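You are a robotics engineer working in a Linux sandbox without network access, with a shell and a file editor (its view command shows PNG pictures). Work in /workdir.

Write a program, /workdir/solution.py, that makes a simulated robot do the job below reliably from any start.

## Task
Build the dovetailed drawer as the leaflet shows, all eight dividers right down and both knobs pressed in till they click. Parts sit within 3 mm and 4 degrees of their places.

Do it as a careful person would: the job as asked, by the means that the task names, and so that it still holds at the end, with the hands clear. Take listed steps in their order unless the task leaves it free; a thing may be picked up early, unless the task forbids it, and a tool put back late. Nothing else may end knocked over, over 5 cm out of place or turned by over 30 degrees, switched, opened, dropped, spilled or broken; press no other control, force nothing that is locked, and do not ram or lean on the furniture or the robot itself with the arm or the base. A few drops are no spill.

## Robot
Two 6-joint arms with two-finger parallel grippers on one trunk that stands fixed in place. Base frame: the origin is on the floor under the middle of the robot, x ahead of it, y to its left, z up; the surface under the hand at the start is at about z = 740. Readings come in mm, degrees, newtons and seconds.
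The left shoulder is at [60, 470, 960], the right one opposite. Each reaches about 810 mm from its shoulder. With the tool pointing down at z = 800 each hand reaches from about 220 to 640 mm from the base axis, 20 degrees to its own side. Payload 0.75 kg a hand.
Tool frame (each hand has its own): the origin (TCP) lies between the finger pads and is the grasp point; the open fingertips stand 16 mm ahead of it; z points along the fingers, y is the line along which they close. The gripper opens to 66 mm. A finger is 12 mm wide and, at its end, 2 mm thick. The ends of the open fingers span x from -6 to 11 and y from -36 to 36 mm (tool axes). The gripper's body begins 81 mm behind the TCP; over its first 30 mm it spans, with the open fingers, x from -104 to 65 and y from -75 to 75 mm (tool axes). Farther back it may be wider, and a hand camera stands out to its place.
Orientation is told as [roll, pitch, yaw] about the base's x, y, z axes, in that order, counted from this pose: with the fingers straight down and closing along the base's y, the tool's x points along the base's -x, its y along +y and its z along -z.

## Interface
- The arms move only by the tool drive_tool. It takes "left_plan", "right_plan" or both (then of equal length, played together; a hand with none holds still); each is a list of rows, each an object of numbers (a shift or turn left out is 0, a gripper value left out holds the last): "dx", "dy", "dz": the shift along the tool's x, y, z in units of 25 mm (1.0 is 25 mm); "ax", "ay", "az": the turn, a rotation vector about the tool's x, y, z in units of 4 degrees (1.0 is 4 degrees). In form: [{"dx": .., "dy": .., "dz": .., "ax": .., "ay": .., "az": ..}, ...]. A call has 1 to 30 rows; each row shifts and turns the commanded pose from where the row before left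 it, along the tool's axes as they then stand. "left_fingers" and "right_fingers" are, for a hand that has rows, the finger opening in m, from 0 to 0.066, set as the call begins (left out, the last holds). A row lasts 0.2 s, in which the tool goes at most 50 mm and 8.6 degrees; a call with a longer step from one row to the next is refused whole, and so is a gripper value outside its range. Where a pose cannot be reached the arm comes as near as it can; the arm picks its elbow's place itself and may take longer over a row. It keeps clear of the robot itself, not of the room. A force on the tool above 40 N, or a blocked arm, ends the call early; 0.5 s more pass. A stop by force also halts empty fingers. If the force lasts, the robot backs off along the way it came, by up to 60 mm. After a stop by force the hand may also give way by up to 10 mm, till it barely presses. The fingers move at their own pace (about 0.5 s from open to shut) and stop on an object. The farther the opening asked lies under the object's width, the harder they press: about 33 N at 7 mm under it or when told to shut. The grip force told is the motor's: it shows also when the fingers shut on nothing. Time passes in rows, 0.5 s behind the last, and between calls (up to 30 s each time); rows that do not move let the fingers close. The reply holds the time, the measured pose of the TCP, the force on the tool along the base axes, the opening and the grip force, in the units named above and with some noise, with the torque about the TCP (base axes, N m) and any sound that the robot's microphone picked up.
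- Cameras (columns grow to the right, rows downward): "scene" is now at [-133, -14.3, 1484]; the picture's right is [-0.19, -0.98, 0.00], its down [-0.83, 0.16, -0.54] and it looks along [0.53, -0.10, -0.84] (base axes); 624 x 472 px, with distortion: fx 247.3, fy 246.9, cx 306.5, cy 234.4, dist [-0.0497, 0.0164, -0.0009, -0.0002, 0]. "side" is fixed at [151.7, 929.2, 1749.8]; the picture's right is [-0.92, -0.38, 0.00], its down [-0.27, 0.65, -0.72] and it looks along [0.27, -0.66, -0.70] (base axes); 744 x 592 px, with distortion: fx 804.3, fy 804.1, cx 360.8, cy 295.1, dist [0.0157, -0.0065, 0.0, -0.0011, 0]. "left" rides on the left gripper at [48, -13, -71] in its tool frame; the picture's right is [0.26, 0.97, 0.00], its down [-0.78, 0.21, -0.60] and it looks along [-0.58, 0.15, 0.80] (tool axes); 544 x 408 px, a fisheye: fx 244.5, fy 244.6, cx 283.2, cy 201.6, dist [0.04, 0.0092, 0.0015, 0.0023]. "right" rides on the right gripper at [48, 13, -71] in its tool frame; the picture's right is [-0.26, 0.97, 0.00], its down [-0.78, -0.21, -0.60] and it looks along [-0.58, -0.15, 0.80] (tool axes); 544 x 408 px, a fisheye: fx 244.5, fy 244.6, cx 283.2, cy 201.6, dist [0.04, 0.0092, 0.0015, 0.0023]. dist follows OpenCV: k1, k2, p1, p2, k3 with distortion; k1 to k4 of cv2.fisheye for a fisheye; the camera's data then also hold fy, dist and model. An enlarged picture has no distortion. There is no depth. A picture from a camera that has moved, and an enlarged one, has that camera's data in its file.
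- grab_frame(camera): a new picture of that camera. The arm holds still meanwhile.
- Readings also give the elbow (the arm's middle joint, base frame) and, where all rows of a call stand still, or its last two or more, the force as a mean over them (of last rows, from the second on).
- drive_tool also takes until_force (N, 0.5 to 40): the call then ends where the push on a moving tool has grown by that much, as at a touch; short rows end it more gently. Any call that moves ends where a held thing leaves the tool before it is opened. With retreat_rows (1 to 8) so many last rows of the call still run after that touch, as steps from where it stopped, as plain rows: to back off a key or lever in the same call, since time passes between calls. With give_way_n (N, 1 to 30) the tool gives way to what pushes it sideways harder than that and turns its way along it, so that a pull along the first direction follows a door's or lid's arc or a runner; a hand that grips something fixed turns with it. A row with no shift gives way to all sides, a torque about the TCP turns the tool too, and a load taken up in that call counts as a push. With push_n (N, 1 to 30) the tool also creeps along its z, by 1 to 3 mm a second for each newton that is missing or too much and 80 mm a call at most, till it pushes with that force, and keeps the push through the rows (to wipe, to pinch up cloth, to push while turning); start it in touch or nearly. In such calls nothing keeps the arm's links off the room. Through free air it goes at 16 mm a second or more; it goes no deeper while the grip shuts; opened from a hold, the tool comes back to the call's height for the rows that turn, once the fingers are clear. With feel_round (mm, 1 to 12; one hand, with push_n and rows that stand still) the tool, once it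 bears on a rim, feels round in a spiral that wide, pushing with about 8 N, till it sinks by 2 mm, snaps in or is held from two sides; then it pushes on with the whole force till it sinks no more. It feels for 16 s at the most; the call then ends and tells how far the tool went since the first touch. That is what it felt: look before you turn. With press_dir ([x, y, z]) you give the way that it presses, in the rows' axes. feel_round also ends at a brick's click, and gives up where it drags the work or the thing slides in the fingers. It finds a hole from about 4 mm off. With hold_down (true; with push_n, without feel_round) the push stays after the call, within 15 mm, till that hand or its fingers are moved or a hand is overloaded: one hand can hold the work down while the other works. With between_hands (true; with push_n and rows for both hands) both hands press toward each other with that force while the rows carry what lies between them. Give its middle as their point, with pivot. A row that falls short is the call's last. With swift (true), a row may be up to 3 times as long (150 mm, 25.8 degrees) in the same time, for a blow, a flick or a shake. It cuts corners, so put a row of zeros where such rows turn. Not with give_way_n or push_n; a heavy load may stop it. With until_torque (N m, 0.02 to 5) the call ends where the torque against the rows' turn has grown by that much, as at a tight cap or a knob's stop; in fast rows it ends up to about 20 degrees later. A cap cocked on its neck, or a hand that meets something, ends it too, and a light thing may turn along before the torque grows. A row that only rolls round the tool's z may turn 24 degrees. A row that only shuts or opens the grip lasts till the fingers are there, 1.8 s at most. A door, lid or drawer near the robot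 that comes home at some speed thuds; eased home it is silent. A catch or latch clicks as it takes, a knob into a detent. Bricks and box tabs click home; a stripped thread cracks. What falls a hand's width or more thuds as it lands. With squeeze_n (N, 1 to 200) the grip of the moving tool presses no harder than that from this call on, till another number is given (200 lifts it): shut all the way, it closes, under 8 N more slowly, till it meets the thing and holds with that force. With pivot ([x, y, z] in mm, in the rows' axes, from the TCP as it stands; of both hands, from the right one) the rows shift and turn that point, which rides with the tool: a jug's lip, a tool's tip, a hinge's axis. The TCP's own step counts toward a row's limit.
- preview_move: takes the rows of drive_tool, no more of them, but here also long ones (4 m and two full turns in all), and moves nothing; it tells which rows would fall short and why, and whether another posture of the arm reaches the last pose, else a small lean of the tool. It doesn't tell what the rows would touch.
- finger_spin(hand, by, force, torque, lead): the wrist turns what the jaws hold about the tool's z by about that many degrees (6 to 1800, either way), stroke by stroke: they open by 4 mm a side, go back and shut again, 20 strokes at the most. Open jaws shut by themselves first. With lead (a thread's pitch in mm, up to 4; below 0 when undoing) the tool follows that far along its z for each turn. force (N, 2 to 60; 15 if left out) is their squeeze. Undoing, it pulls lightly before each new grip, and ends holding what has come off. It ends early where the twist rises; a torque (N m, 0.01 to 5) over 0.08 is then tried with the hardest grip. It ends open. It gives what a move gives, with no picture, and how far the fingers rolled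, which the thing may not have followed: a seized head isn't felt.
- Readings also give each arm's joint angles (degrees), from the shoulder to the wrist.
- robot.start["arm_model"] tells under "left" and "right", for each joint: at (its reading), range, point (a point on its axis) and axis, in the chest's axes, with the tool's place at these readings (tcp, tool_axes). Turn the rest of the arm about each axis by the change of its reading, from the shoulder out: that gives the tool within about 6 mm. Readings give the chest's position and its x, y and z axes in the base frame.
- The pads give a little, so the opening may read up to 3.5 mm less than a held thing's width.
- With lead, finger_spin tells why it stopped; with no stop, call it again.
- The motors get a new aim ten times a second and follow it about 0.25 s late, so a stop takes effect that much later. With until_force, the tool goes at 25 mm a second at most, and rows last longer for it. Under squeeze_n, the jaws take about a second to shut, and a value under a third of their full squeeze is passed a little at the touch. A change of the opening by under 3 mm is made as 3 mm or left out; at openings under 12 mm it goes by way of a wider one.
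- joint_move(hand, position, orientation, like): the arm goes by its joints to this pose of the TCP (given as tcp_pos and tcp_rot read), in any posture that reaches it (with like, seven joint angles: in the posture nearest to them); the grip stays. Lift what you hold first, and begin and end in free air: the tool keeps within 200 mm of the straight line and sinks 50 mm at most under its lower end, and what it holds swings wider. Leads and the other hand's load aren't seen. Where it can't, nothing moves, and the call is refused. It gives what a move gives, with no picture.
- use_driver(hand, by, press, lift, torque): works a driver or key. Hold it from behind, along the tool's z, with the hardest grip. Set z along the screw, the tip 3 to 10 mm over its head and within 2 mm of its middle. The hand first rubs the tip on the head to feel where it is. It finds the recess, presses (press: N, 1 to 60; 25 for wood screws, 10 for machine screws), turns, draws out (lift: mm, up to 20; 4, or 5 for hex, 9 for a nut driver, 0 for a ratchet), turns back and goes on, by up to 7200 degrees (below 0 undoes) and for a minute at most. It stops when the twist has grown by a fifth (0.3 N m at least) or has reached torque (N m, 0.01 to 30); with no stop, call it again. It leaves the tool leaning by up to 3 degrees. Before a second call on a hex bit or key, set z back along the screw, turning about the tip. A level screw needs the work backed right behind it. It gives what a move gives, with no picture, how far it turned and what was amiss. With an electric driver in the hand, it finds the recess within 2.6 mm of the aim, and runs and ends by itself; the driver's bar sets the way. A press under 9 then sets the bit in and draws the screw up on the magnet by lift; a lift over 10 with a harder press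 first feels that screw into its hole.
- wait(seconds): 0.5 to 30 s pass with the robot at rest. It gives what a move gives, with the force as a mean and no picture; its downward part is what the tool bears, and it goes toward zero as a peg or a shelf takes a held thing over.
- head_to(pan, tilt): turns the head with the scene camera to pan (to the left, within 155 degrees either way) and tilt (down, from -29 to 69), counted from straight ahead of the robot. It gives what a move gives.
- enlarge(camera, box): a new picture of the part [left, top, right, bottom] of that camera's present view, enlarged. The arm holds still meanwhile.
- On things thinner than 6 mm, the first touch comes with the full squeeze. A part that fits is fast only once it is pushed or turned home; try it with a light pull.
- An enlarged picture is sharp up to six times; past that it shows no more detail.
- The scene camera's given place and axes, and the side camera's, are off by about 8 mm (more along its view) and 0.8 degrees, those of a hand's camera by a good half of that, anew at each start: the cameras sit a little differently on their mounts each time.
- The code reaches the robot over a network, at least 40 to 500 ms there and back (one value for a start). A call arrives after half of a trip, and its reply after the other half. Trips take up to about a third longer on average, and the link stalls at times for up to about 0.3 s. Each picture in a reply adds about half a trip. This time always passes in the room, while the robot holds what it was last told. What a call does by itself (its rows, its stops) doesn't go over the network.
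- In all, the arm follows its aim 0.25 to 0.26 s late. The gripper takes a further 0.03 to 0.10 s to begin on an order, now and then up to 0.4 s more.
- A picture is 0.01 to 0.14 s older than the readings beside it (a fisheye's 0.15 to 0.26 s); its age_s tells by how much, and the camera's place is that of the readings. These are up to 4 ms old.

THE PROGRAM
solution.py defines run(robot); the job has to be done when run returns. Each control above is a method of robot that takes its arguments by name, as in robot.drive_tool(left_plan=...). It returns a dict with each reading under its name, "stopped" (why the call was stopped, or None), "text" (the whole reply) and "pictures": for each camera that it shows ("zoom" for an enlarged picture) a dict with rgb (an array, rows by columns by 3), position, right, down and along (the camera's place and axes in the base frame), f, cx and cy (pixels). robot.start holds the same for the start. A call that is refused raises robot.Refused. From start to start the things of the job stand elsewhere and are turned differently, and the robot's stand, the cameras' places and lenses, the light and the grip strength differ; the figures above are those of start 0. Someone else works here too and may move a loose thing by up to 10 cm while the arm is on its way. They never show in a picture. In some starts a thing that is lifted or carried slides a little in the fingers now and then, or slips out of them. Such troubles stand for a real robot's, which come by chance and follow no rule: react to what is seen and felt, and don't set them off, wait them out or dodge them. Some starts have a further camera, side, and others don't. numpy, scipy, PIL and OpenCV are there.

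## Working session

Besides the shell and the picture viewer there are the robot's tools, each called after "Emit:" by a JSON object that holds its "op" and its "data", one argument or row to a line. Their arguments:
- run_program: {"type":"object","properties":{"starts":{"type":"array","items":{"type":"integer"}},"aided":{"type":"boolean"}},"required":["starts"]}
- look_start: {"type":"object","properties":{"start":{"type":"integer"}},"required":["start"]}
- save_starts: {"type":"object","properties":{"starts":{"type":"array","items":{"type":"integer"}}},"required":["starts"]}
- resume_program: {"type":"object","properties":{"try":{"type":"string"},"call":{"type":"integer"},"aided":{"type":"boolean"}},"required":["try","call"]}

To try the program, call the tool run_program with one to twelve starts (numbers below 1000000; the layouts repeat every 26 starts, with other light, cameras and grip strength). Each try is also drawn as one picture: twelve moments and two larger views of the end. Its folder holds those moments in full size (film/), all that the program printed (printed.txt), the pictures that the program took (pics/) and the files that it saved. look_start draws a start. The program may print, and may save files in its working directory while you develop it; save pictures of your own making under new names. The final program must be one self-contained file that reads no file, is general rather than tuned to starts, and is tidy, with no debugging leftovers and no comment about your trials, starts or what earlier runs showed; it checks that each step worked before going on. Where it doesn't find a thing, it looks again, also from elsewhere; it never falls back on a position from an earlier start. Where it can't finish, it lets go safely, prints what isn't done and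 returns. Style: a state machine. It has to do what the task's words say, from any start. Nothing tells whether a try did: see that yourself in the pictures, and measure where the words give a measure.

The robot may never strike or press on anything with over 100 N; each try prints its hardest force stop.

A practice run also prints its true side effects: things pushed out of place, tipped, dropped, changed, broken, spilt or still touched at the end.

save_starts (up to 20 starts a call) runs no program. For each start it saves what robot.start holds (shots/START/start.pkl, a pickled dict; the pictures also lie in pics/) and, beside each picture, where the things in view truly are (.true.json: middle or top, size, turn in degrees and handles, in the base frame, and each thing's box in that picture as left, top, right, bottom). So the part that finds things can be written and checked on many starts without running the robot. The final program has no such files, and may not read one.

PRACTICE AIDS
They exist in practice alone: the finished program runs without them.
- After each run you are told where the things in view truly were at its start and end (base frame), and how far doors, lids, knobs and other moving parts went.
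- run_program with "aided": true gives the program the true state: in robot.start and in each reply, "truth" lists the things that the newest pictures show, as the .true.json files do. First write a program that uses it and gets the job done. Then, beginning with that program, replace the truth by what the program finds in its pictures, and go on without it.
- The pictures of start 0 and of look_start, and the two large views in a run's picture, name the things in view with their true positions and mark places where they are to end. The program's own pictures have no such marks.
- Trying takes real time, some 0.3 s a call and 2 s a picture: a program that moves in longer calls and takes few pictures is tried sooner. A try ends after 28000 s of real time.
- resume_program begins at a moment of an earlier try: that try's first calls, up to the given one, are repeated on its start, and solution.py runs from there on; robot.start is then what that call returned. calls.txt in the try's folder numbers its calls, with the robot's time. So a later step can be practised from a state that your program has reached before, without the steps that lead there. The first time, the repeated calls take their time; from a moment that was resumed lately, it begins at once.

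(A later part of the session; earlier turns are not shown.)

```bash
cd /workdir; cat dev/d_arm.py
```

```text
# ---------------------------------------------------------------- arms

DOWN = np.diag([-1.0, 1.0, -1.0])
REACH = 588.0
OVERHEAD = TABLE + WALL + 24
JOINT_LOW = np.array([-170, -85, 12, -165, 8, -171]) * DEG
JOINT_HIGH = np.array([170, 77, 160, 165, 122, 171]) * DEG


def tool_pose(reply, hand):
    axes = Rotation.from_euler("xyz", reply[hand + "_tcp_rot"], degrees=True).as_matrix()
    return pose(reply[hand + "_tcp_pos"], axes @ DOWN)


class Chain:
    """An arm's joints: waist, shoulder, elbow, forearm roll, wrist pitch and wrist roll, all 0 when upright."""

    AXES = (EZ, EY, EY, EZ, EY, EZ)

    def __init__(self, start, hand):
        model = start["arm_model"][hand]
        points = np.array(model["point"] + [model["tcp"]])[[1, 3, 5, 7]]
        self.shoulder = points[0] + start["chest position"]
        self.upper, self.fore, self.palm = np.linalg.norm(np.diff(points, axis=0), axis=1)

    def frames(self, q):
        """The frame of each link, and last that of the tool."""
        T, out = pose(self.shoulder), []
        for axis, angle, length in zip(self.AXES, q, (0, self.upper, self.fore, 0, 0, self.palm)):
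            T = T @ pose(axes=turn(axis * angle))
            out.append(T)
            T = T @ pose(EZ * length)
        return out + [T]

    def tool(self, q):
        return self.frames(q)[-1]

    def jacobian(self, q):
        """Shift and turn of the tool for each joint, in the base's axes."""
        *links, tool = self.frames(q)
        axes = np.array([T[:3, :3] @ axis for T, axis in zip(links, self.AXES)])
        return np.vstack([np.cross(axes, tool[:3, 3] - np.array(links)[:, :3, 3]).T, axes.T])

    def joints(self, T):
        x, y, z = T[:3, 3] - self.palm * T[:3, 2] - self.shoulder
        reach = np.linalg.norm((x, y, z))
        elbow = np.arccos(np.clip((reach ** 2 - self.upper ** 2 - self.fore ** 2) / (2 * self.upper * self.fore), -1, 1))
        shoulder = np.arctan2(np.hypot(x, y), z) - np.arctan2(self.fore * np.sin(elbow), self.upper + self.fore * np.cos(elbow))
        waist = np.arctan2(y, x)
        M = (turn(EZ * waist) @ turn(EY * (shoulder + elbow))).T @ T[:3, :3]
        return np.array([waist, shoulder, elbow, np.arctan2(M[1, 2], M[0, 2]), np.arccos(np.clip(M[2, 2], -1, 1)),
                         np.arctan2(M[2, 1], -M[2, 0])])


class Trouble(Exception):
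    """A step did not go as it should."""


class Calibration:
    """Where the tool truly is at given joint readings; a Kalman filter learns it from the hand camera."""

    # Shift and tilt of the arm's foot, joint offsets, sag of the links, shift and turn of the tool.
    SPREAD = np.r_[12, 12, 5, [0.5 * DEG] * 2, np.array([1, 0.6, 0.6, 1, 1, 2]) * DEG, [0.6 * DEG] * 4, [3] * 3, [2 * DEG] * 3]
    DRIFT = np.r_[[0.7] * 3, np.zeros(12), [0.3] * 3, [0.25 * DEG] * 3]

    def __init__(self, chain):
        self.chain, self.state, self.covariance = chain, np.zeros(len(self.SPREAD)), np.diag(self.SPREAD ** 2)
        self.last = None

    def tool(self, q, state=None):
        s = self.state if state is None else state
        upper, fore, hand = np.sin(np.cumsum(q[[1, 2, 4]]))
        sag = np.array([0, s[11] * upper + s[12] * fore, s[13] * fore, 0, s[14] * hand, 0])
        foot = pose(s[:3]) @ about(self.chain.shoulder, (s[3], s[4], 0))
        return foot @ self.chain.tool(q + s[5:11] + sag) @ pose(s[15:18], turn(s[18:21]))

    def joints(self, T):
        """The readings at which the tool is truly at this pose."""
        q = self.chain.joints(T)
        for _ in range(4):
            q = self.chain.joints(T @ inverse(self.tool(q)) @ self.chain.tool(q))
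        return q

    def doubt(self, q):
        """The freedoms of the tool's pose at these readings, about its place and in the base's axes."""
        if self.last is not None:
            way = np.linalg.norm((q - self.last) * (1, 1, 1, 0.5, 0.5, 0.3))
            self.covariance += np.diag(self.DRIFT ** 2) * min(1.0, 0.03 + way / (40 * DEG))
        self.last, here = q, self.tool(q)
        steps = np.diag(self.SPREAD) * 0.01
        slope = np.array([twist(here, self.tool(q, self.state + step)) / step.sum() for step in steps]).T
        freedoms = np.linalg.cholesky(slope @ self.covariance @ slope.T)
        self.gain = np.linalg.solve(freedoms, slope @ self.covariance).T
        self.freedoms = freedoms
        return freedoms

    def learn(self, T, covariance):
        """Takes in the pose that a fit has found within the freedoms last given."""
        for _ in range(3):
            self.state = self.state + self.gain @ np.linalg.solve(self.freedoms, twist(self.tool(self.last), T))
        self.covariance = self.covariance - self.gain @ (np.eye(6) - covariance) @ self.gain.T


class Arm:
    """Moves a tool to true poses: the aims that it sends allow for the joints' sag and friction."""

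    STILL = np.array([0.012, 0.06, 0.04, 0.03, 0.03, 0.02]) * DEG
    MOST_BIAS = np.r_[[9.0] * 3, [1.5 * DEG] * 3]

    def __init__(self, rig, hand):
        self.rig, self.hand, self.side = rig, hand, 1 if hand == "left" else -1
        self.chain = Chain(rig.reply, hand)
        self.calibration = Calibration(self.chain)
        self.q = self.chain.joints(tool_pose(rig.reply, hand))
        self.aim = self.chain.tool(self.q)
        self.wanted, self.heading, self.bias = self.q, np.ones(6), np.zeros(6)
        self.given_mount, self.pictures = inverse(self.aim) @ camera_pose(rig.reply["pictures"][hand]), 1
        self.mount = self.find_mount(rig.reply["pictures"][hand])
        self.held, self.grip = None, np.eye(4)
        self.rest = flat(330, self.side * 560, 1040, self.side * 20 * DEG) @ pose(axes=DOWN)

    def find_mount(self, picture):
        """The camera's true pose on the tool, from the fingers in its picture."""
        camera = Frame(self.given_mount)
        fit = Fit([View(picture, camera)], self.fingers(np.eye(4), BLADES, "finger"))
        fit.free([camera], camera.T, leeway(4, 0.3))
        if fit.seek().refine((3, 2, 1, 0.8)).support()[0] < 0.6:
            fit.undo()
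        return camera.T

    @property
    def pose(self):
        return self.calibration.tool(self.q)

    @property
    def planned(self):
        return self.calibration.tool(self.wanted)

    @property
    def opening(self):
        return self.rig.reply[self.hand + "_width"]

    @property
    def squeeze(self):
        return self.rig.reply[self.hand + "_finger_force"]

    def grips(self, part):
        return -4.5 < self.opening - THICKNESS[part.kind] < 1.5

    def read(self, T):
        """Takes in a new reading of the tool's pose."""
        self.q = self.chain.joints(T)
        if self.held:
            self.held.T = self.pose @ self.grip

    def read_camera(self, T):
        """Takes in the camera's pose, which is newer than the last reading; the two agree on average."""
        self.pictures += 1
        seen = inverse(tool_pose(self.rig.reply, self.hand)) @ T
        self.given_mount = between(self.given_mount, seen, 1 / self.pictures)
        self.read(T @ inverse(self.given_mount))

    def fingers(self, T, solids=FINGERS, kind="arm"):
        return [Body(kind, T @ pose(EY * side * self.opening / 2), solids[side]) for side in (-1, 1)]

    def bodies(self):
        links = self.chain.frames(self.q)
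        return self.fingers(self.pose) + [Body("arm", self.pose, PALM)] + [Body("arm", links[k], LINK) for k in (1, 2)]

    def aim_for(self, q, heading):
        """The commanded pose that brings the joints to these readings when they come in these directions."""
        upper, fore = np.sin(np.cumsum(q[1:3]))
        load = 0.55 * upper + 0.45 * fore
        sag = np.array([0, 1.9 * load, 0.4, 0, 0, 0])
        friction = np.array([0.12, 0.25 + 1.15 * load, 0.43, 0.13, 0.16, 0.15])
        return nudged(self.chain.tool(q - (sag - heading * friction) * DEG), self.bias)

    def send(self, aims, opening=None, **options):
        """Plays commanded poses; gives the reason if the arm was stopped."""
        rows = []
        for aim in aims:
            start, (distance, angle) = self.aim, apart(self.aim, aim)
            count = int(max(distance / 48, angle / (8.3 * DEG))) + 1
            for k in range(1, count + 1):
                step = inverse(self.aim) @ between(start, aim, k / count)
                rows.append(dict(zip(("dx", "dy", "dz", "ax", "ay", "az"),
                                     np.r_[step[:3, 3] / 25, turn_of(step) / (4 * DEG)].tolist())))
                self.aim = between(start, aim, k / count)
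        if opening is not None:
            options[self.hand + "_fingers"] = float(np.clip(opening, 0, 66)) / 1000
        for k in range(0, len(rows), 30):
            reply = self.rig.call("drive_tool", **{self.hand + "_plan": rows[k:k + 30]}, **options)
            if reply["stopped"] or "out of reach" in reply["text"]:
                self.wanted, self.aim = self.q, self.chain.tool(self.q)
                return reply["stopped"] or "out of reach"
        return None

    def follow(self, path, opening=None, learning=0.3):
        """Goes through these joint readings, one a row. Coming down in free air, it learns by how much it misses."""
        aims = []
        for q in path:
            moves = np.abs(q - self.wanted) > self.STILL
            self.heading = np.where(moves, np.sign(q - self.wanted), self.heading)
            self.wanted = np.where(moves, q, self.wanted)
            aims.append(self.aim_for(q, self.heading))
        self.wanted = path[-1]
        stopped = self.send(aims + aims[-1:], opening)
        if stopped:
            raise Trouble(f"the {self.hand} arm was stopped: {stopped}")
        if self.heading[1] > 0:
            miss = twist(self.chain.tool(self.q), self.chain.tool(self.wanted))
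            self.bias = np.clip(self.bias + learning * miss, -self.MOST_BIAS, self.MOST_BIAS)

    def straight(self, start, goal, step):
        """The joint readings along a straight line between true poses, so many mm apart."""
        distance, angle = apart(start, goal)
        count = int(max(distance, angle * 250) / step) + 1
        return [self.joints(between(start, goal, k / count)) for k in range(1, count + 1)]

    def joints(self, T):
        return np.clip(self.calibration.joints(self.in_reach(T)), JOINT_LOW, JOINT_HIGH)

    def line(self, goal, step=20.0, **options):
        self.follow(self.straight(self.planned, goal, step), **options)

    def home_in(self, via, goal, tolerance, tries=5):
        """Comes to the goal by the same short way again and again, till it ends within the tolerance."""
        limits = np.r_[tolerance, tolerance, max(tolerance, 0.8), [0.7 * tolerance * DEG] * 3]
        for k in range(tries):
            self.follow(self.straight(self.planned, via, 5) + self.straight(via, goal, 1.5), learning=0)
            miss = twist(self.pose, self.planned)
            if np.abs(miss / limits).max() < 1 + k / 4:
                break
            self.bias = np.clip(self.bias + 0.6 * miss, -self.MOST_BIAS, self.MOST_BIAS)

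    @staticmethod
    def miss_between(A, B):
        return np.linalg.norm(twist(A, B) * (1, 1, 0.5, 50, 50, 100))

    def in_reach(self, T):
        """The pose, drawn toward the shoulder where it lies too far out."""
        wrist = T[:3, 3] - T[:3, 2] * self.chain.palm - self.chain.shoulder
        return pose(-unit(wrist * (1, 1, 0)) * max(0, np.linalg.norm(wrist) - REACH - 8)) @ T

    def lowest(self, T):
        """The height of the lowest point of the fingers and their load, with the tool at this pose."""
        points = [carry(T, box([0], (-33, 33), [TIP]))] + ([Body(self.held.kind, T @ self.grip).corners()] if self.held else [])
        return np.vstack(points)[:, 2].min()

    def overhead(self, T):
        """The pose raised till the hand and its load pass over everything on the table."""
        return lifted(T, max(0, OVERHEAD - self.lowest(T)))

    def travel(self, goal, opening=None):
        """Rises, goes across on the near side of the table, and comes down at the goal."""
        start = self.planned
        up, over = self.overhead(start), self.overhead(goal)
        marks = [up[:3, 3], over[:3, 3]]
        if np.linalg.norm(marks[0] - marks[1]) > 150:
            marks[1:1] = [np.r_[min(mark[0], 470), mark[1:]] for mark in marks]
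        way = np.cumsum([0] + [np.linalg.norm(b - a) + 1e-6 for a, b in zip(marks, marks[1:])])
        swing = np.linspace(*(self.calibration.joints(self.in_reach(T)) for T in (up, over)), 9)
        yaws = np.unwrap([np.arctan2(*self.calibration.tool(q)[1::-1, 1]) for q in swing])
        yaw = yaws[-1] - yaws[0]
        count = int(max(way[-1] / 28, abs(yaw) / (5 * DEG), np.ptp(swing, axis=0).max() / (6 * DEG))) + 4
        path = self.straight(start, up, 20.0)
        for share in (1 - np.cos(np.linspace(0, np.pi, count)[1:])) / 2:
            axes = turn(EZ * yaw * share) @ between(up, pose(axes=turn(-EZ * yaw)) @ over, share)[:3, :3]
            place = np.array([np.interp(share * way[-1], way, axis) for axis in np.transpose(marks)])
            path.append(self.joints(self.overhead(pose(place, axes))))
        self.follow(path + self.straight(over, goal, 20.0), opening=opening)

    def strain(self, T):
        """0 for a pose that is reached with ease."""
        q = self.calibration.joints(T)
        wrist = np.linalg.norm(self.chain.frames(q)[4][:3, 3] - self.chain.shoulder)
        beyond = np.maximum(JOINT_LOW + 12 * DEG - q, q - JOINT_HIGH + 12 * DEG).clip(0)[[0, 1, 3, 4, 5]]
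        return (((beyond / (3 * DEG)) ** 2).sum() + (max(0, wrist - REACH + 45) / 30) ** 2 + (max(0, wrist - REACH) / 2) ** 2
                + self.miss_between(self.calibration.tool(q), T))

    def jump(self, goal):
        """Goes by the robot's own joint move, after which the commanded pose is known exactly."""
        q, self.bias = self.joints(goal), np.zeros(6)
        self.heading = np.where(np.abs(q - self.wanted) > 0.5 * DEG, np.sign(q - self.wanted), self.heading)
        aim = self.aim_for(q, self.heading)
        angles = Rotation.from_matrix(aim[:3, :3] @ DOWN).as_euler("xyz", degrees=True)
        self.rig.call("joint_move", hand=self.hand, position=aim[:3, 3].tolist(), orientation=angles.tolist(),
                      like=list(self.rig.reply[self.hand + "_joint angles"]))
        self.wanted, self.aim = q, aim

    def back_off(self, shift):
        """Leaves what the tool has pressed on, from wherever the robot's own pressing has left its aim."""
        self.send([pose(shift * share) @ self.aim for share in np.linspace(0.2, 1, 5)])
        self.jump(self.pose)

    def set_fingers(self, opening, rows=4):
        self.send([self.aim] * rows, opening)


class Rig:
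    """The robot with its newest readings."""

    def __init__(self, robot):
        self.robot, self.reply = robot, robot.start
        self.left, self.right = self.arms = Arm(self, "left"), Arm(self, "right")

    def call(self, control, **arguments):
        try:
            self.reply = getattr(self.robot, control)(**arguments)
        except self.robot.Refused as refusal:
            raise Trouble(f"{control} was refused: {refusal}") from None
        for arm in self.arms:
            arm.read(tool_pose(self.reply, arm.hand))
        return self.reply

    def picture(self, camera, box=None):
        if box is None:
            return self.robot.grab_frame(camera=camera)["pictures"][camera]
        return self.robot.enlarge(camera=camera, box=[int(v) for v in box])["pictures"]["zoom"]
```

```bash
cd /workdir; cat dev/e_find.py dev/f_bench.py
```

```text
# ---------------------------------------------------------------- searching the table

class TopView:
    """Pictures laid flat on planes over the table, in which the outlines of upright boxes are searched."""

    CELL, WAYS, RIM = 2.0, 24, 90

    def __init__(self, views, low, high, table_rim=None):
        self.views, self.low = views, np.array(low, float)
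        self.size = np.ceil((np.array(high) - low) / self.CELL).astype(int)
        cells = np.mgrid[-self.RIM:self.size[0] + self.RIM, -self.RIM:self.size[1] + self.RIM]
        self.grid, self.planes = cells.transpose(1, 2, 0) * self.CELL + low, {}
        angles = np.arange(self.WAYS) * 2 * np.pi / self.WAYS
        self.normals = np.c_[np.cos(angles), np.sin(angles)].astype(np.float32)
        self.turned_away = np.moveaxis((self.grid - views[0].camera.T[:2, 3]) @ self.normals.T > 0, 2, 0)
        self.table_rim = self.grey_patch() if table_rim is None else table_rim
        self.on_table = self.filled([self.table_rim], self.low, self.size)

    def flatten(self, z):
        """The colours on a plane, how wooden they are, and where the pictures show them."""
        shape = self.grid.shape[:2]
        points = np.c_[self.grid.reshape(-1, 2), np.full(shape[0] * shape[1], z)]
        rgb, margin = np.zeros(shape + (3,), np.float32), np.zeros(shape)
        for view in self.views:
            uv = view.pixels(points).reshape(*shape, 2)
            room = np.minimum(uv, np.array([view.width, view.height]) - uv).min(2)
            rgb[room > margin] = view.colours(uv)[room > margin]
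            margin = np.maximum(margin, room)
        warmth = cv2.blur(np.log((rgb[..., 0] + 15) / (rgb[..., 2] + 15)), (3, 3))
        table = np.percentile(warmth[margin > 0], 25) if margin.any() else 0
        return rgb, np.clip((warmth - np.float32(table) - 0.05) / 0.15, 0, 1), margin > 4

    def grey_patch(self):
        """The rim of the largest grey patch."""
        _, wood, seen = self.flatten(TABLE)
        inner = np.s_[self.RIM:-self.RIM, self.RIM:-self.RIM]
        grey = cv2.erode(((wood < 0.5) & seen)[inner].astype(np.uint8), np.ones((7, 7)))
        _, labels, stats, _ = cv2.connectedComponentsWithStats(grey)
        if len(stats) < 2:
            raise Trouble("the table is not to be seen")
        points = self.grid[inner][labels == 1 + np.argmax(stats[1:, cv2.CC_STAT_AREA])]
        return points[ConvexHull(points).vertices]

    @classmethod
    def filled(cls, polygons, low, size):
        """A map of cells that is 1 inside these convex polygons."""
        out = np.zeros(size, np.uint8)
        for corners in polygons:
            cells = np.round((corners[:, :2] - low) / cls.CELL).astype(np.int32)
            cv2.fillConvexPoly(out, cv2.convexHull(cells[:, ::-1].copy()), 1)
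        return out

    def plane(self, z):
        """How clearly wood ends at each cell, for each way that its edge may face."""
        if z not in self.planes:
            rgb, wood, seen = self.flatten(z)
            light = np.log(rgb.sum(2) + 60)
            out = np.zeros(self.turned_away.shape, np.float32)
            for weight, feature, size in ((170, woodness(rgb), 0.1), (85, light, 0.06)):
                slope = np.stack([cv2.Sobel(feature, cv2.CV_32F, i, 1 - i) / -4 for i in (0, 1)], axis=2)
                strength = (slope ** 2).sum(2)
                along = np.moveaxis(unit(slope) @ self.normals.T, 2, 0)
                share = along * along if feature is light else np.maximum(along, 0) ** 2
                out += weight * strength / (strength + size ** 2) * (share * share) ** 2
            self.planes[z] = (out * cv2.dilate(wood, np.ones((15, 15))) * seen).astype(np.uint8)
        return self.planes[z]

    def search(self, members, count):
        """The likeliest poses of the first member; they may be half a turn off."""
        samples, layers = [], {}
        for body in members:
            if body.kind == "knob":
                continue
            (length, width), T = body.solid.high[:2], inverse(members[0].T) @ body.T
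            foot, top = round(body.T[2, 3]), round(body.T[2, 3] + body.solid.top)
            if (foot, top) not in layers:
                layers[foot, top] = np.where(self.turned_away, self.plane(top), self.plane(foot))
            for k in range(4):
                out, along = (length, width) if k % 2 == 0 else (width, length)
                side = T @ flat(0, 0, 0, k * np.pi / 2)
                for s in np.linspace(-0.9, 0.9, int((8 + along / 8) / len(members) ** 0.6)):
                    samples.append((layers[foot, top], carry(side, (out, s * along, 0)), yaw_of(side)))
        maps, points, ways = zip(*samples)
        best, best_yaw = np.zeros(self.size, np.uint16), np.zeros(self.size)
        for yaw in np.arange(0, np.pi, 1.2 * self.CELL / np.abs(points).max()):
            cells = np.round(carry(flat(0, 0, 0, yaw), points)[:, :2] / self.CELL).astype(int) + self.RIM
            facings = np.round((np.array(ways) + yaw) / (2 * np.pi) * self.WAYS).astype(int) % self.WAYS
            score = np.zeros(self.size, np.uint16)
            for layer, (i, j), facing in zip(maps, cells, facings):
                score += layer[facing, i:i + self.size[0], j:j + self.size[1]]
            best_yaw[score > best] = yaw
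            best = np.maximum(best, score)
        best *= self.on_table
        peaks = np.argwhere((best == cv2.dilate(best, np.ones((11, 11)))) & (best > 0))
        peaks = peaks[np.argsort(-best[tuple(peaks.T)].astype(int))[:count]]
        return [flat(*(self.low + peak * self.CELL), members[0].T[2, 3], best_yaw[tuple(peak)]) for peak in peaks]


def put(members, T):
    """Moves bodies together, the first one to this pose."""
    motion = T @ inverse(members[0].T)
    for body in members:
        body.T = motion @ body.T


def overlap(body, others):
    """Whether the body reaches into any of the others."""
    low, high = body.solid.low + 3, body.solid.high - 3
    points = carry(body.T, np.stack(np.meshgrid(*np.linspace(low, high, 9).T), -1).reshape(-1, 3))
    return any(other.solid.depth(carry(inverse(other.T), points)).min() < 0 for other in others)


def fit_either_way(views, members, others, distance=0.0, flips=(0, np.pi)):
    """Fits the members as they stand and turned end for end, and leaves them the better way; gives the support.

    The camera's distance from them may be in doubt by so many mm."""
    start, camera, results = members[0].T, views[0].camera, []
    for flip in flips:
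        put(members, start @ flat(0, 0, 0, flip))
        fit, place = Fit(views, members, others), camera.T
        fit.slide(members, (12, 4), 2)
        fit.free([camera], np.eye(4), np.r_[unit(start[:3, 3] - place[:3, 3]) * distance, 0, 0, 0][:, None])
        support, points = fit.seek(1500, (5, 3, 2)).refine((2, 1.5, 1)).support()
        results.append(((support - 0.45) * points, support * points / (points + 30), members[0].T))
        camera.T = place
    _, support, best = max(results, key=lambda result: result[0])
    put(members, best)
    return support


def find(top, members, others, count, distance=0.0, known=False, turnable=True):
    """Puts the members where the pictures bear them out best, clear of the others; gives the support.

    Their last place is tried too if it is known; if they are not turnable, they keep about their heading."""
    last = members[0].T
    results = [(0.0, last)]
    for guess in [last] * known + top.search(members, 60):
        put(members, guess)
        if len(results) <= count + known and not overlap(members[0], others):
            flips = (0, np.pi) if turnable else [np.pi * (apart(guess, last)[1] > np.pi / 2)]
            support = fit_either_way(top.views, members, others, distance, flips)
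            results.append((0.0 if overlap(members[0], others) else support, members[0].T))
    support, best = max(results, key=lambda result: result[0])
    put(members, best)
    return support


# ---------------------------------------------------------------- what stands on the table

BOARDS, DIVIDERS = ("side", "back", "face"), ("long", "short")
STANDS = {"long_holder", "short_holder", "tray"}
HOSTS = dict(side=["bottom"], back=["side"], face=["side"], knob=["face"], long=["side"], short=["back", "face"])
HEAD_POSES = ((0, 52), (8, 44), (-8, 58))
SLIP = leeway(np.array([3, 0, 3]), np.array([0, 3, 0]))
SIDE_PLAY = leeway(np.array([0.6, 0, 0]))
BOARD_PLAY = leeway(np.array([0, 0.5, 0]), np.array([0, 0, 0.1]))
GIVE = leeway(np.array([0.5, 0.3, 0.5]), np.array([0.3, 0.4, 0.3]))


def stand(kind, place=(0, 0, 0)):
    return Body(kind, flat(*(EZ * TABLE + place)))


def brightness(views, body):
    """Of the top of a board."""
    points = carry(body.T, [(x, 0, WALL) for x in range(-90, 91, 10)])
    seen = [view.colours(view.pixels(points)[None])[0][view.inside(view.pixels(points))] for view in views]
    return np.median(np.vstack(seen).sum(1))


def face_right_way(views, board):
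    """Turns a board end for end if the grooves show in the other rim of its top."""
    grooves, rim = LONG_AT if board.kind == "side" else SHORT_AT, THICKNESS[board.kind] / 2 - 1.5
    points = carry(board.T, [(x + step, y, WALL) for x in grooves for y in (rim, -rim) for step in (-8, 0, 8)])
    contrast = np.zeros(2)
    for view in views:
        uv = view.pixels(points).reshape(-1, 6, 2)
        seen = (view.inside(uv, 2) & (view.hits(view.screens, points) > 1).reshape(-1, 6)).all(1)
        rgb = view.colours(uv)[seen].reshape(-1, 2, 3, 3)
        contrast += np.linalg.norm(rgb[:, :, 1] - rgb[:, :, ::2].mean(2), axis=2).sum(0)
    if contrast[1] > contrast[0]:
        board.T = board.T @ flat(0, 0, 0, np.pi)


class Bench:
    """Keeps track of all parts by looking."""

    def __init__(self, rig):
        self.rig = rig
        self.bottom, self.back, self.face = stand("bottom"), stand("back"), stand("face")
        self.sides = [stand("side"), stand("side")]
        self.longs = [stand("long", (0, y, SLOT_FLOOR)) for y in slots(3)]
        self.shorts = [stand("short", (0, y, SLOT_FLOOR)) for y in slots(5)]
        self.knobs = [stand("knob", (7.8, y, 20)) for y in (-30, 30)]
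        # Things that stand on the table by themselves, each followed by what it carries.
        self.groups = [[stand("short_holder")] + self.shorts, [stand("long_holder")] + self.longs, [self.bottom],
                       [self.back], [self.face], self.sides[:1], self.sides[1:], [stand("tray")] + self.knobs]
        self.bodies = [body for group in self.groups for body in group]
        self.camera = self.whole = self.table_rim = None
        self.surveyed, self.head_turns = False, 0
        self.built, self.confirmed, self.bottom.place = self.group_of(self.bottom), set(), np.eye(4)

    def group_of(self, body):
        return next(group for group in self.groups if body in group)

    def seat(self, kind, place):
        """The true pose of a place in the drawer: each of its ends lies where the part that takes it stands."""
        ends, half = [], SOLIDS[kind].high[0]
        for end in carry(place, [(-half, 0, 0), (half, 0, 0)]):
            host = min((body for body in self.built if body.kind in HOSTS[kind]),
                       key=lambda body: np.linalg.norm(body.place[:3, 3] - end))
            ends.append(carry(host.T @ inverse(host.place), end))
        x, y, _ = ends[1] - ends[0]
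        return flat(*np.mean(ends, axis=0)[:2], TABLE + place[2, 3], np.arctan2(y, x))

    def aim_head(self):
        """Each call takes the head to another of its poses."""
        pan, tilt = HEAD_POSES[self.head_turns % len(HEAD_POSES)]
        self.head_turns += 1
        self.rig.call("head_to", pan=pan, tilt=tilt)
        picture = self.rig.picture("scene")
        self.camera = Frame(camera_pose(picture))
        self.whole = View(picture, self.camera)

    def zoom(self, points):
        """An enlarged view from the head that takes in these points."""
        uv, size = self.whole.pixels(np.array(points, float)), np.array([self.whole.width, self.whole.height])
        half = size / 2 * np.clip((np.ptp(uv, axis=0) / size).max(), 1 / 6, 1)
        middle = np.clip((uv.min(0) + uv.max(0)) / 2, half, size - half)
        picture = self.rig.picture("scene", np.r_[middle - half, middle + half].round())
        return View(picture, self.camera, [Body("deck", np.eye(4), DECK)] + self.rig.left.bodies() + self.rig.right.bodies())

    def zoom_on(self, bodies, margin=12):
        return self.zoom(np.vstack([body.corners(margin) for body in bodies]))

    def hand_view(self, arm):
        picture = self.rig.picture(arm.hand)
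        arm.read_camera(camera_pose(picture))
        return View(picture, Frame(arm.pose @ arm.mount), arm.fingers(arm.pose))

    def survey(self):
        """Finds everything on the table; the first time, also the true height and tilt of the head's camera."""
        first = not self.surveyed
        if first:
            self.aim_head()
        views = [self.zoom(box((225, 900), ys, (TABLE, TABLE + WALL))) for ys in ((190, 660), (-235, 235), (-660, -190))]
        top, found = TopView(views, (230, -660), (840, 660)), []
        self.table_rim = top.table_rim
        for group in sorted(self.groups, key=lambda group: len(self.built) == 1 or group is not self.built):
            support = find(top, group, found, 6, 20 * first, known=not first, turnable=first or group is not self.built)
            if support < 0.47 and group[-1].kind in SOLIDS.keys() - STANDS:
                raise Trouble(f"no {group[-1].kind} is to be seen")
            found += group
        if [self.back] in self.groups and [self.face] in self.groups and brightness(views, self.back) < brightness(views, self.face):
            self.back.T, self.face.T = self.face.T, self.back.T
        fit = Fit(views, found)
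        if first:
            fit.free([self.camera], self.camera.T, leeway(np.array([8, 8, 20]), 0.8))
        for group in self.groups:
            fit.slide(group, 30, 4)
        fit.refine((5, 4, 3, 2, 1, 0.8))
        for group in self.groups:
            if group[0].kind in BOARDS:
                face_right_way(views, group[0])
        self.surveyed = True
        return fit

    def anchor(self):
        """Shifts the head's camera, and all that it has seen, to where the arms' readings have them."""
        shift = np.mean([arm.chain.tool(q)[:3, 3] - arm.calibration.tool(q)[:3, 3]
                         for arm in self.rig.arms for q in [arm.calibration.last]], axis=0) * (1, 1, 0)
        for thing in self.bodies + [self.camera]:
            thing.T = pose(shift) @ thing.T
        for arm in self.rig.arms:
            arm.calibration.state[:3] += shift
        self.table_rim = self.table_rim + shift[:2]

    def locate(self, group, reach):
        """Searches for a thing round its last place, with the head's camera."""
        centre, size = group[0].T[:2, 3], reach + np.linalg.norm(group[0].solid.high[:2])
        view = self.zoom(box(*np.c_[centre - size, centre + size], (TABLE, TABLE + WALL)))
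        top = TopView([view], centre - reach, centre + reach, self.table_rim)
        if find(top, group, [body for body in self.bodies if body not in group], 3, known=True, turnable=False) < 0.45:
            raise Trouble(f"the {group[0].kind} is not where it should be")

    def look(self, arm, focus=(), doubts=None, need=()):
        """Looks with the hand, and with the head at the focus; fits the hand, its load and the things near it.

        Doubts give wider freedoms to some bodies, in their own axes. The focus, the load and the needed bodies must show."""
        views, doubts = [self.hand_view(arm)], doubts or {}
        if focus:
            views.append(self.zoom_on(focus))
        tool, load = arm.pose, [arm.held] if arm.held else []
        pads = tool @ pose(EZ * (TIP - 4))
        if load:
            self.refit_load(views[:1], arm.held, pads)
        near = [b for b in self.bodies if np.linalg.norm((b.T - tool)[:2, 3]) < 310 or b in focus]
        fit = Fit(views, near, self.bodies)
        hand = fit.free([views[0].camera] + views[0].screens + load, pose(tool[:3, 3]), arm.calibration.doubt(arm.q))
        groups = sorted((group for group in self.groups if any(body in near for body in group)),
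                        key=lambda group: min(np.linalg.norm(body.T[:3, 3] - tool[:3, 3]) for body in group))
        for group in groups[:1]:
            fit.slide(group, 2, 0.7)
        for body, freedoms in doubts.items():
            fit.free([body], body.T @ pose((body.solid.low + body.solid.high) / 2), freedoms)
        coarse = len(fit.value)
        for group in groups[1:]:
            fit.slide(group, 2, 0.7)
        fit.solve(coarse)
        for wall in self.built[1:5]:
            if wall in self.confirmed:
                fit.free([wall], wall.T, SIDE_PLAY if wall.kind == "side" else BOARD_PLAY)
        if load:
            motion = arm.held.T @ inverse(fit.home[arm.held])
            if focus:
                self.refit_load(views, arm.held, motion @ pads)
            fit.home[arm.held] = inverse(motion) @ arm.held.T
            fit.free(load, pads, GIVE)
        fit.refine((1.2, 0.8))
        standing = [body for body in focus if body not in load]
        for bodies, least in ((standing, 0.42), (load, 0.3), (need, 0.32), (near, 0.3)):
            if fit.placed(bodies) < least:
                self.missed = fit.placed(bodies)
                fit.undo()
                raise Trouble(f"the {bodies[0].kind} is not where it should be")
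        arm.calibration.learn(views[0].camera.T @ inverse(arm.mount), fit.covariance[hand, hand])
        if load:
            arm.grip = inverse(arm.pose) @ arm.held.T
        self.settle([body for body in self.confirmed if body not in doubts])
        return fit

    def refit_load(self, views, part, pads):
        """Finds how far a held part has slid between the pads."""
        start, results = part.T, []
        for scale in (1, 4):
            part.T = start
            fit = Fit(views, [part], self.bodies)
            fit.free([part], pads, SLIP * scale)
            fit.solve(bias=0.02)
            results.append((fit.placed([part]) - 0.02 * scale, part.T))
            if results[-1][0] > 0.45:
                break
        part.T = max(results, key=lambda result: result[0])[1]

    def settle(self, bodies):
        """Once the four walls stand, the other parts of the drawer go by them."""
        if self.face in self.confirmed:
            ends = [(inverse(self.bottom.T) @ board.T - board.place)[1, 3] for board in (self.back, self.face)]
            self.bottom.T = self.bottom.T @ pose(EY * np.mean(ends))
        for body in bodies:
            if body.kind in ("knob", "long", "short"):
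                body.T = self.seat(body.kind, body.place)

    def confirm(self, part):
        """The part is home; a wall keeps only its play across the drawer."""
        self.confirmed.add(part)
        if part.kind in BOARDS:
            home = self.bottom.T @ part.place if part.kind == "side" else self.seat(part.kind, part.place)
            home = flat(*(self.bottom.T @ part.place)[:3, 3], yaw_of(home))
            across = self.bottom.T[:3, 1]
            part.T = pose(across * (across @ (part.T - home)[:3, 3])) @ home
        self.settle([part])

    def slack(self):
        """How much farther apart the back and the face stand than the bottom is wide."""
        return (inverse(self.face.T) @ self.back.T)[1, 3] - 2 * SHOULDER - (THICKNESS["back"] + THICKNESS["face"]) / 2

    def take_out(self, part):
        """The part no longer stands where it stood."""
        self.confirmed.discard(part)
        self.group_of(part).remove(part)
        self.groups = [group for group in self.groups if group]
```

```bash
cd /workdir; cat dev/g_drag.py dev/h_grasp.py dev/z_dev.py; cat /tmp/x.py
```

```text
# ---------------------------------------------------------------- sliding the bottom to the work place

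def spots(xs, ys, step=30):
    """Points over a rectangle, as complex numbers."""
    x, y = (np.linspace(a, b, int((b - a) / step) + 2) for a, b in (xs, ys))
    return (x[:, None] + 1j * y).ravel()


class Room:
    """The free room round places on the table, which are given as complex numbers."""

    LOW, SIZE = np.array([100, -700]), (450, 700)

    def __init__(self, bodies):
        taken = TopView.filled([body.corners() for body in bodies], self.LOW, self.SIZE)
        free, inside = (cv2.distanceTransform(cells, cv2.DIST_L2, 3) for cells in (1 - taken, taken))
        self.map = (free - inside) * TopView.CELL

    def lack(self, places, wanted):
        i, j = (((v - low) / TopView.CELL).astype(int).clip(0, size - 1)
                for v, low, size in zip((places.real, places.imag), self.LOW, self.SIZE))
        return np.maximum(wanted - self.map[i, j], 0)


class Sliding:
    """The bottom is too wide to grip. A fingertip presses on it and drags it, and the rest trails behind."""

    TOUCHES = np.array([0, 100, -100, 100 + 60j, 100 - 60j, -100 + 60j, -100 - 60j])
    TRAIL = np.array([1e6, 450, 450, 350, 350, 350, 350])
    RIM = np.array([p for p in spots((-120, 120), (-75, 75), 20) if abs(p.real) > 119 or abs(p.imag) > 74])
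    WITH_SIDES = spots((-140, 140), (-84, 84), 14)
    WITH_BOARDS = np.r_[spots((-140, 140), (-95, 95)), spots((-85, 85), (-145, -95))]

    def __init__(self, bench):
        loose = [body for body in bench.bodies if body is not bench.bottom]
        self.room, self.later_room = Room(loose), Room([body for body in loose if body.kind != "side"])
        self.shoulders = np.array([complex(*arm.chain.shoulder[:2]) for arm in bench.rig.arms])
        self.place, self.yaw = complex(*bench.bottom.T[:2, 3]), yaw_of(bench.bottom.T)

    def site_cost(self, place, yaw):
        """Low where both arms reach all of the drawer, with its face to the right and room round it."""
        yaw = wrap(yaw, np.pi)
        cost = (((place.real - 383) / 12) ** 2 + ((378 - place.real).clip(0) / 5) ** 2 + ((place.imag + 15) / 45) ** 2
                + (yaw / (6 * DEG)) ** 2)
        for room, shape in ((self.room, self.WITH_SIDES), (self.later_room, self.WITH_BOARDS)):
            cost = cost + (room.lack(place[:, None] + np.exp(1j * yaw)[:, None] * shape, 16).max(1) / 4) ** 2
        return cost

    def outcome(self, touches, shifts):
        """The cost of each row of drags, and the bottom's place and yaw after the first of them."""
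        count = len(touches)
        place, yaw, cost, first = np.full(count, self.place), np.full(count, self.yaw), np.zeros(count), None
        least = self.room.lack(self.place + np.exp(1j * self.yaw) * self.RIM, 16)
        shares = np.linspace(0, 1, 7)
        for touch, shift in zip(touches.T, shifts.T):
            lever = self.TOUCHES[touch] * np.exp(1j * yaw)
            fingers = (place + lever)[:, None] + shift[:, None] * shares
            angle = np.angle((lever + 1e-6) * np.conj(shift))[:, None]
            turned = 2 * np.arctan(np.tan(angle / 2) * np.exp(-np.outer(abs(shift) / self.TRAIL[touch], shares))) - angle
            places, yaws = fingers - lever[:, None] * np.exp(1j * turned), yaw[:, None] + turned
            rims = places[..., None] + np.exp(1j * yaws)[..., None] * self.RIM
            crowding = (self.room.lack(rims, 16) - least).max((1, 2)).clip(0) + (215 - rims.real.min((1, 2))).clip(0) / 3
            reach = abs(fingers[:, :, None] - self.shoulders).max(1).min(1)
            strain = (reach - 630).clip(0) / 10 + self.room.lack(fingers, 45).max(1) / 3
            cost += (crowding / 3) ** 2 + (strain ** 2 + 1 + abs(shift) / 150) * (abs(shift) > 1)
            place, yaw = places[:, -1], yaws[:, -1]
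            first = first or (place, yaw)
        return cost + self.site_cost(place, yaw), first

    def plan(self):
        """The next drag (from, to, and the pose to be expected), or None if the bottom lies well."""
        dice, count = np.random.default_rng(0), 1200
        touches = dice.integers(len(self.TOUCHES), size=(count, 3))
        used = np.arange(3) <= dice.integers(3, size=(count, 1))
        shifts = dice.normal(size=(count, 3, 2)) @ (70, 70j) * used
        for spread in np.geomspace(50, 4, 16):
            best = np.argsort(self.outcome(touches, shifts)[0] + dice.uniform(0, spread / 5, count))[np.arange(count) % 150]
            touches, shifts = touches[best], shifts[best]
            shifts[150:] += dice.normal(size=(count - 150, 3, 2)) @ (spread, spread * 1j) * (shifts[150:] != 0) / 2
        costs, (places, yaws) = self.outcome(touches, shifts)
        k = np.argmin(costs)
        self.cost, self.best = self.site_cost(np.array([self.place]), np.array([self.yaw]))[0], costs[k]
        if self.cost < costs[k] + 1.5:
            return None
        start = self.place + self.TOUCHES[touches[k, 0]] * np.exp(1j * self.yaw)
        ends = [np.array([p.real, p.imag, TABLE + FLOOR]) for p in (start, start + shifts[k, 0])]
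        return *ends, flat(places[k].real, places[k].imag, TABLE, yaws[k])


# ---------------------------------------------------------------- grasps

def clearance(T, openings, points):
    """The room between the gripper at this pose and these points, for each opening."""
    local = carry(inverse(T), points)
    local = local[np.linalg.norm(local + 50 * EZ, axis=1) < 140]
    if not len(local):
        return np.full(len(openings), 50.0)
    palm = min(PALM.depth(local).min(), carry(T, np.vstack(PALM.corners))[:, 2].min() - TABLE) - 4
    local[:, 1] = abs(local[:, 1])
    return np.array([min(palm, FINGERS[1].depth(local - EY * opening / 2).min()) for opening in openings])


def edge_points(bodies):
    deck = np.array([(178, y, 832) for y in range(-600, 600, 4)])
    return np.vstack([deck] + [carry(body.T, body.solid.point[::2]) for body in bodies])


def leanings(point, roll_deg=0, aside=0):
    """Tool poses that put the fingertips on a point from above, leaning along x by different angles.

    With aside it is the tip of the open finger toward -y, and with roll the tool also points toward +y."""
    return [pose(point, turn(EX * roll_deg * DEG) @ turn(EY * tilt * DEG) @ turn(EZ * yaw) @ DOWN)
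            @ pose((-2.5, aside * np.cos(yaw), -TIP)) for tilt in range(-55, 56, 5) for yaw in (0, np.pi)]


def leading_end(arm, seat):
    """A divider goes in with the end first that is farther from the arm, as a touch makes the arm give outward."""
    return np.sign((seat[:3, 3] - arm.chain.shoulder) @ seat[:3, 0])


class Grasp:
    """A hold on a part that serves both where the part stands and at its seat."""

    # The height of the fingertips in the part's frame, and their places along it, between grooves and notches.
    PLACES = dict(side=(WALL - 24, (-19.5, 19.5)), back=(WALL - 26, (-19.7, 19.7, -59, 59)),
                  face=(WALL - 26, (-19.7, 19.7, -59, 59)), long=(DIVIDER - 17, (-19.7, 19.7, -59, 59)),
                  short=(DIVIDER - 14, (-19.5, 19.5, -16, 16, -23, 23)), knob=(-3.5, (-19,)))
    MARGINS = np.array([11, 9, 7, 5, 3.5])
    HOPELESS = 80

    def __init__(self, arm, hold, flip, cost):
        self.arm, self.hold, self.flip, self.cost = arm, hold, flip, cost
        self.opening = self.release = None

    @staticmethod
    def holds(kind):
        """Tool poses in the part's frame, each with its cost."""
        height, offsets = Grasp.PLACES[kind]
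        holds = [(hold, 16 * (1 + hold[2, 2]) + (offset / 30) ** 2 * (kind in BOARDS))
                 for offset in offsets for hold in leanings((offset, 0, height))]
        if kind == "knob":
            # The lower corner of a leaning fingertip has to stay above the rails of the tray.
            return [(pose((6 * hold[0, 2], 0, 5 * abs(hold[0, 2]))) @ hold, cost) for hold, cost in holds]
        return holds

    @staticmethod
    def seat_cost(arm, part, seat, hold):
        """The strain over the seat. A divider comes tilted, and its leading end should be in the hand camera's view."""
        if part.kind not in DIVIDERS:
            return arm.strain(lifted(seat @ hold, 65))
        end = leading_end(arm, seat) * part.solid.high[0]
        distance = abs(end - carry(hold, EZ * TIP)[0])
        unseen = 6 * (hold[0, 0] * end < 0 or distance > 65) + distance / 40
        return arm.strain(lifted(seat, 65) @ pose(axes=turn(EY * 10 / end)) @ hold) + unseen

    @classmethod
    def plan(cls, arms, part, seat, bodies):
        flips, grasps = [np.eye(4)] + [flat(0, 0, 0, np.pi)] * (part.kind in DIVIDERS), []
        for arm in arms:
            for hold, cost in cls.holds(part.kind):
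                cost += arm.strain(lifted(part.T @ hold, 50))
                if cost < 60:
                    grasps += [cls(arm, hold, flip, cost + cls.seat_cost(arm, part, seat, flip @ hold)) for flip in flips]
        points, best = edge_points([body for body in bodies if body is not part]), cls(None, None, None, cls.HOPELESS)
        openings = THICKNESS[part.kind] + 2 * cls.MARGINS
        for grasp in sorted(grasps, key=lambda grasp: grasp.cost):
            if grasp.cost > best.cost:
                break
            rooms = [np.minimum(cls.MARGINS, clearance(T @ grasp.hold, openings, points)) for T in (part.T, seat @ grasp.flip)]
            grasp.opening, grasp.release = (openings[np.argmax(room)] for room in rooms)
            grasp.cost += sum((max(0, 7 - room.max()) / 1.5) ** 2 for room in rooms)
            best = min(best, grasp, key=lambda grasp: grasp.cost)
        return best

# ================================================================ dev harness
import pickle,time,io,os,traceback
np.set_printoptions(precision=1,suppress=True,linewidth=200,floatmode='fixed',sign=' ')
D6=np.array([1,1,1,1/DEG,1/DEG,1/DEG])
class Proxy:
    def __init__(s,robot,n): s.r,s.n,s.start,s.Refused=robot,n,robot.start,robot.Refused
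    def __getattr__(s,k):
        f=getattr(s.r,k)
        def g(**a):
            s.n+=1; r=f(**a)
            if r.get('stopped'): print('   STOP',s.n,r['stopped'])
            for key in r:
                if key not in s.r.start and key not in ('stopped','text','pictures','truth') and 'mean' not in key and 'allow a turn' not in key and k not in ('grab_frame','enlarge'): print('   NOTE',s.n,key,str(r[key])[:200])
            return r
        return g
import builtins
_LOG=open('log.txt','w') if __name__!='__main__' and 'load' not in globals() else None
def print(*a,**k):
    if _LOG: builtins.print(*a,**k,file=_LOG,flush=True)
    else: builtins.print(*a,**k)
def _shared():
    d={('solid',k):v for k,v in SOLIDS.items()}
    d.update({('cls',k):v for k,v in globals().items() if isinstance(v,type) and v.__module__==__name__})
    d.update({('f',k):v for k,v in FINGERS.items()}); d.update({('palm',0):PALM,('link',0):LINK,('deck',0):DECK})
    return d
def dump(state,robot,name):
    ids={id(v):k for k,v in _shared().items()}; ids[id(robot)]=('robot',0)
    class P(pickle.Pickler):
        def persistent_id(s,o):
            if isinstance(o,np.ndarray) and o.ndim==3 and o.size>1e5: return ('big',0)
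            return ids.get(id(o))
    with open(name,'wb') as f: P(f).dump(state)
def undump(f,robot):
    d=_shared(); d['robot',0]=robot; d['big',0]=None
    class U(pickle.Unpickler):
        def persistent_load(s,k): return d[tuple(k)]
    return U(f).load()
def draw(view,fit):
    im=np.clip(view.rgb,0,255).astype(np.uint8)[:,:,::-1].copy()
    for e in fit.edges:
        if e.view is view:
            for (u,v),s in zip(view.pixels(e.points()),e.support()):
                cv2.circle(im,(int(u*16),int(v*16)),12,(0,255,0) if s>.5 else (255,255,0) if s>.2 else (0,0,255),-1,cv2.LINE_AA,4)
    return im
CUR={}
def status():
    b=CUR.get('b'); o=''
    try:
        if b.arm and b.arm.held: o=' off '+str(b.offset()*D6)
    except Exception: pass
    return o
_look=Bench.look
def look(self,arm,*a,**k):
    T0,G0,t=arm.pose,arm.grip,time.time(); n=self.rig.robot.n
    if DUMP_LOOKS: dump((self,arm,a,k),self.rig.robot,f'lk_{n:04d}.pkl')
    try: fit=_look(self,arm,*a,**k)
    except Trouble as e: print('  look',n,'FAILED',e,getattr(self,'missed',0)); raise
    part=CUR['b'].jobs[0].part if CUR['b'].jobs else None
    print('  look',n,'corr',twist(T0,arm.pose)*D6,'sup',' '.join('%.2f'%fit.support(view=v)[0] for v in fit.views),*(['part %.2f/%d'%fit.support([part]),'pl %.2f'%fit.placed([part]),'foc %.2f'%fit.placed([b for b in (a[0] if a else ()) if b is not arm.held])] if part else []),*(['grip',twist(np.eye(4),arm.grip@inverse(G0))*D6] if arm.held else []),status(),'%.0fs'%(time.time()-t))
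    with open('groups.txt','a') as f: f.write(repr((n,[(g[0].kind,round(float(fit.support(g)[0]),2),fit.support(g)[1]) for g in self.groups if fit.support(g)[1]]))+'\n')
    ims=[draw(v,fit) for v in fit.views]; h=ims[0].shape[0]
    cv2.imwrite(f'L_{n:04d}.jpg',np.hstack([cv2.resize(i,(i.shape[1]*h//i.shape[0],h),interpolation=cv2.INTER_AREA) for i in ims]),[1,88])
    return fit
Bench.look=look
_mend=Builder.mend_for
def mend_for(self,*a):
    m=_mend(self,*a); print('checked',self.job.name,self.offset()*D6,self.end_heights(),'slack %.1f'%self.bench.slack() if self.job.kind=='face' else '','->',m and m.__name__); return m
Builder.mend_for=mend_for
_follow=Arm.follow
def follow(self,path,*a,**k):
    q0=self.q
    try: _follow(self,path,*a,**k)
    finally:
        with open('moves.txt','a') as f: f.write(repr((self.rig.robot.n,self.hand,k.get('learning',.3)>0,self.held.kind if self.held else '',[np.round(v/DEG,3).tolist() for v in (q0,path[-1],self.q,self.chain.joints(self.aim),self.heading*DEG)]))+'\n')
        if VERBOSE: print('  move',self.rig.robot.n,self.hand[0],len(path),'miss',twist(self.calibration.tool(path[-1]),self.pose)*D6,'F',np.round(self.rig.reply[self.hand+'_contact_force']),'w',self.opening,status())
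Arm.follow=follow
VERBOSE=True; DUMP_LOOKS=True; RESUME=None; STOP=lambda b,state:False; PATCH=lambda b,state:state
def run(robot):
    t=time.time()
    if RESUME:
        robot=Proxy(robot,RESUME[1]); state=undump(io.BytesIO(RESUME[0]),robot); b=state.__self__
        CUR["b"]=b; state=PATCH(b,state)
    else:
        robot=Proxy(robot,0); b=Builder(robot); state=b.begin
    CUR['b']=b
    while state and not STOP(b,state):
        dump(state,robot,f'ck_{robot.n:04d}_{state.__name__}.pkl')
        print(f'[{robot.n}] {state.__name__}',b.jobs[0].name if b.jobs else '','t=%.0f real=%.0f'%(b.rig.reply['t'],time.time()-t))
        if state.__name__=='reach':
            g=b.job.grasp; print('  grasp',g.arm.hand,'tilt %.0f at %.0f open %.0f/%.0f cost %.1f'%(np.arcsin(g.hold[0,2])/DEG,carry(g.hold,(2.5,0,TIP))[0],g.opening,g.release,g.cost))
        try: state=b.step(state) if hasattr(b,'step') else state()
        except Exception:
            print(traceback.format_exc()[-900:]); builtins.print(traceback.format_exc()[-400:]); break
    print('END real %.0f'%(time.time()-t)); builtins.print('END real %.0f left %d'%(time.time()-t,len(b.jobs)),[(j.name,j.troubles) for j in b.done+b.jobs if j.troubles])
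_de=Builder.look
def _lk(self):
    r=_de(self)
    if self.job.kind in('long','short'): print('     ends',self.divider_ends().ravel())
    return r
Builder.look=_lk
STOP=lambda b,s: b.rig.robot.n>1100 or sum(j.troubles for j in b.done+b.jobs)>7 or max(j.troubles for j in b.done+b.jobs)>3
```

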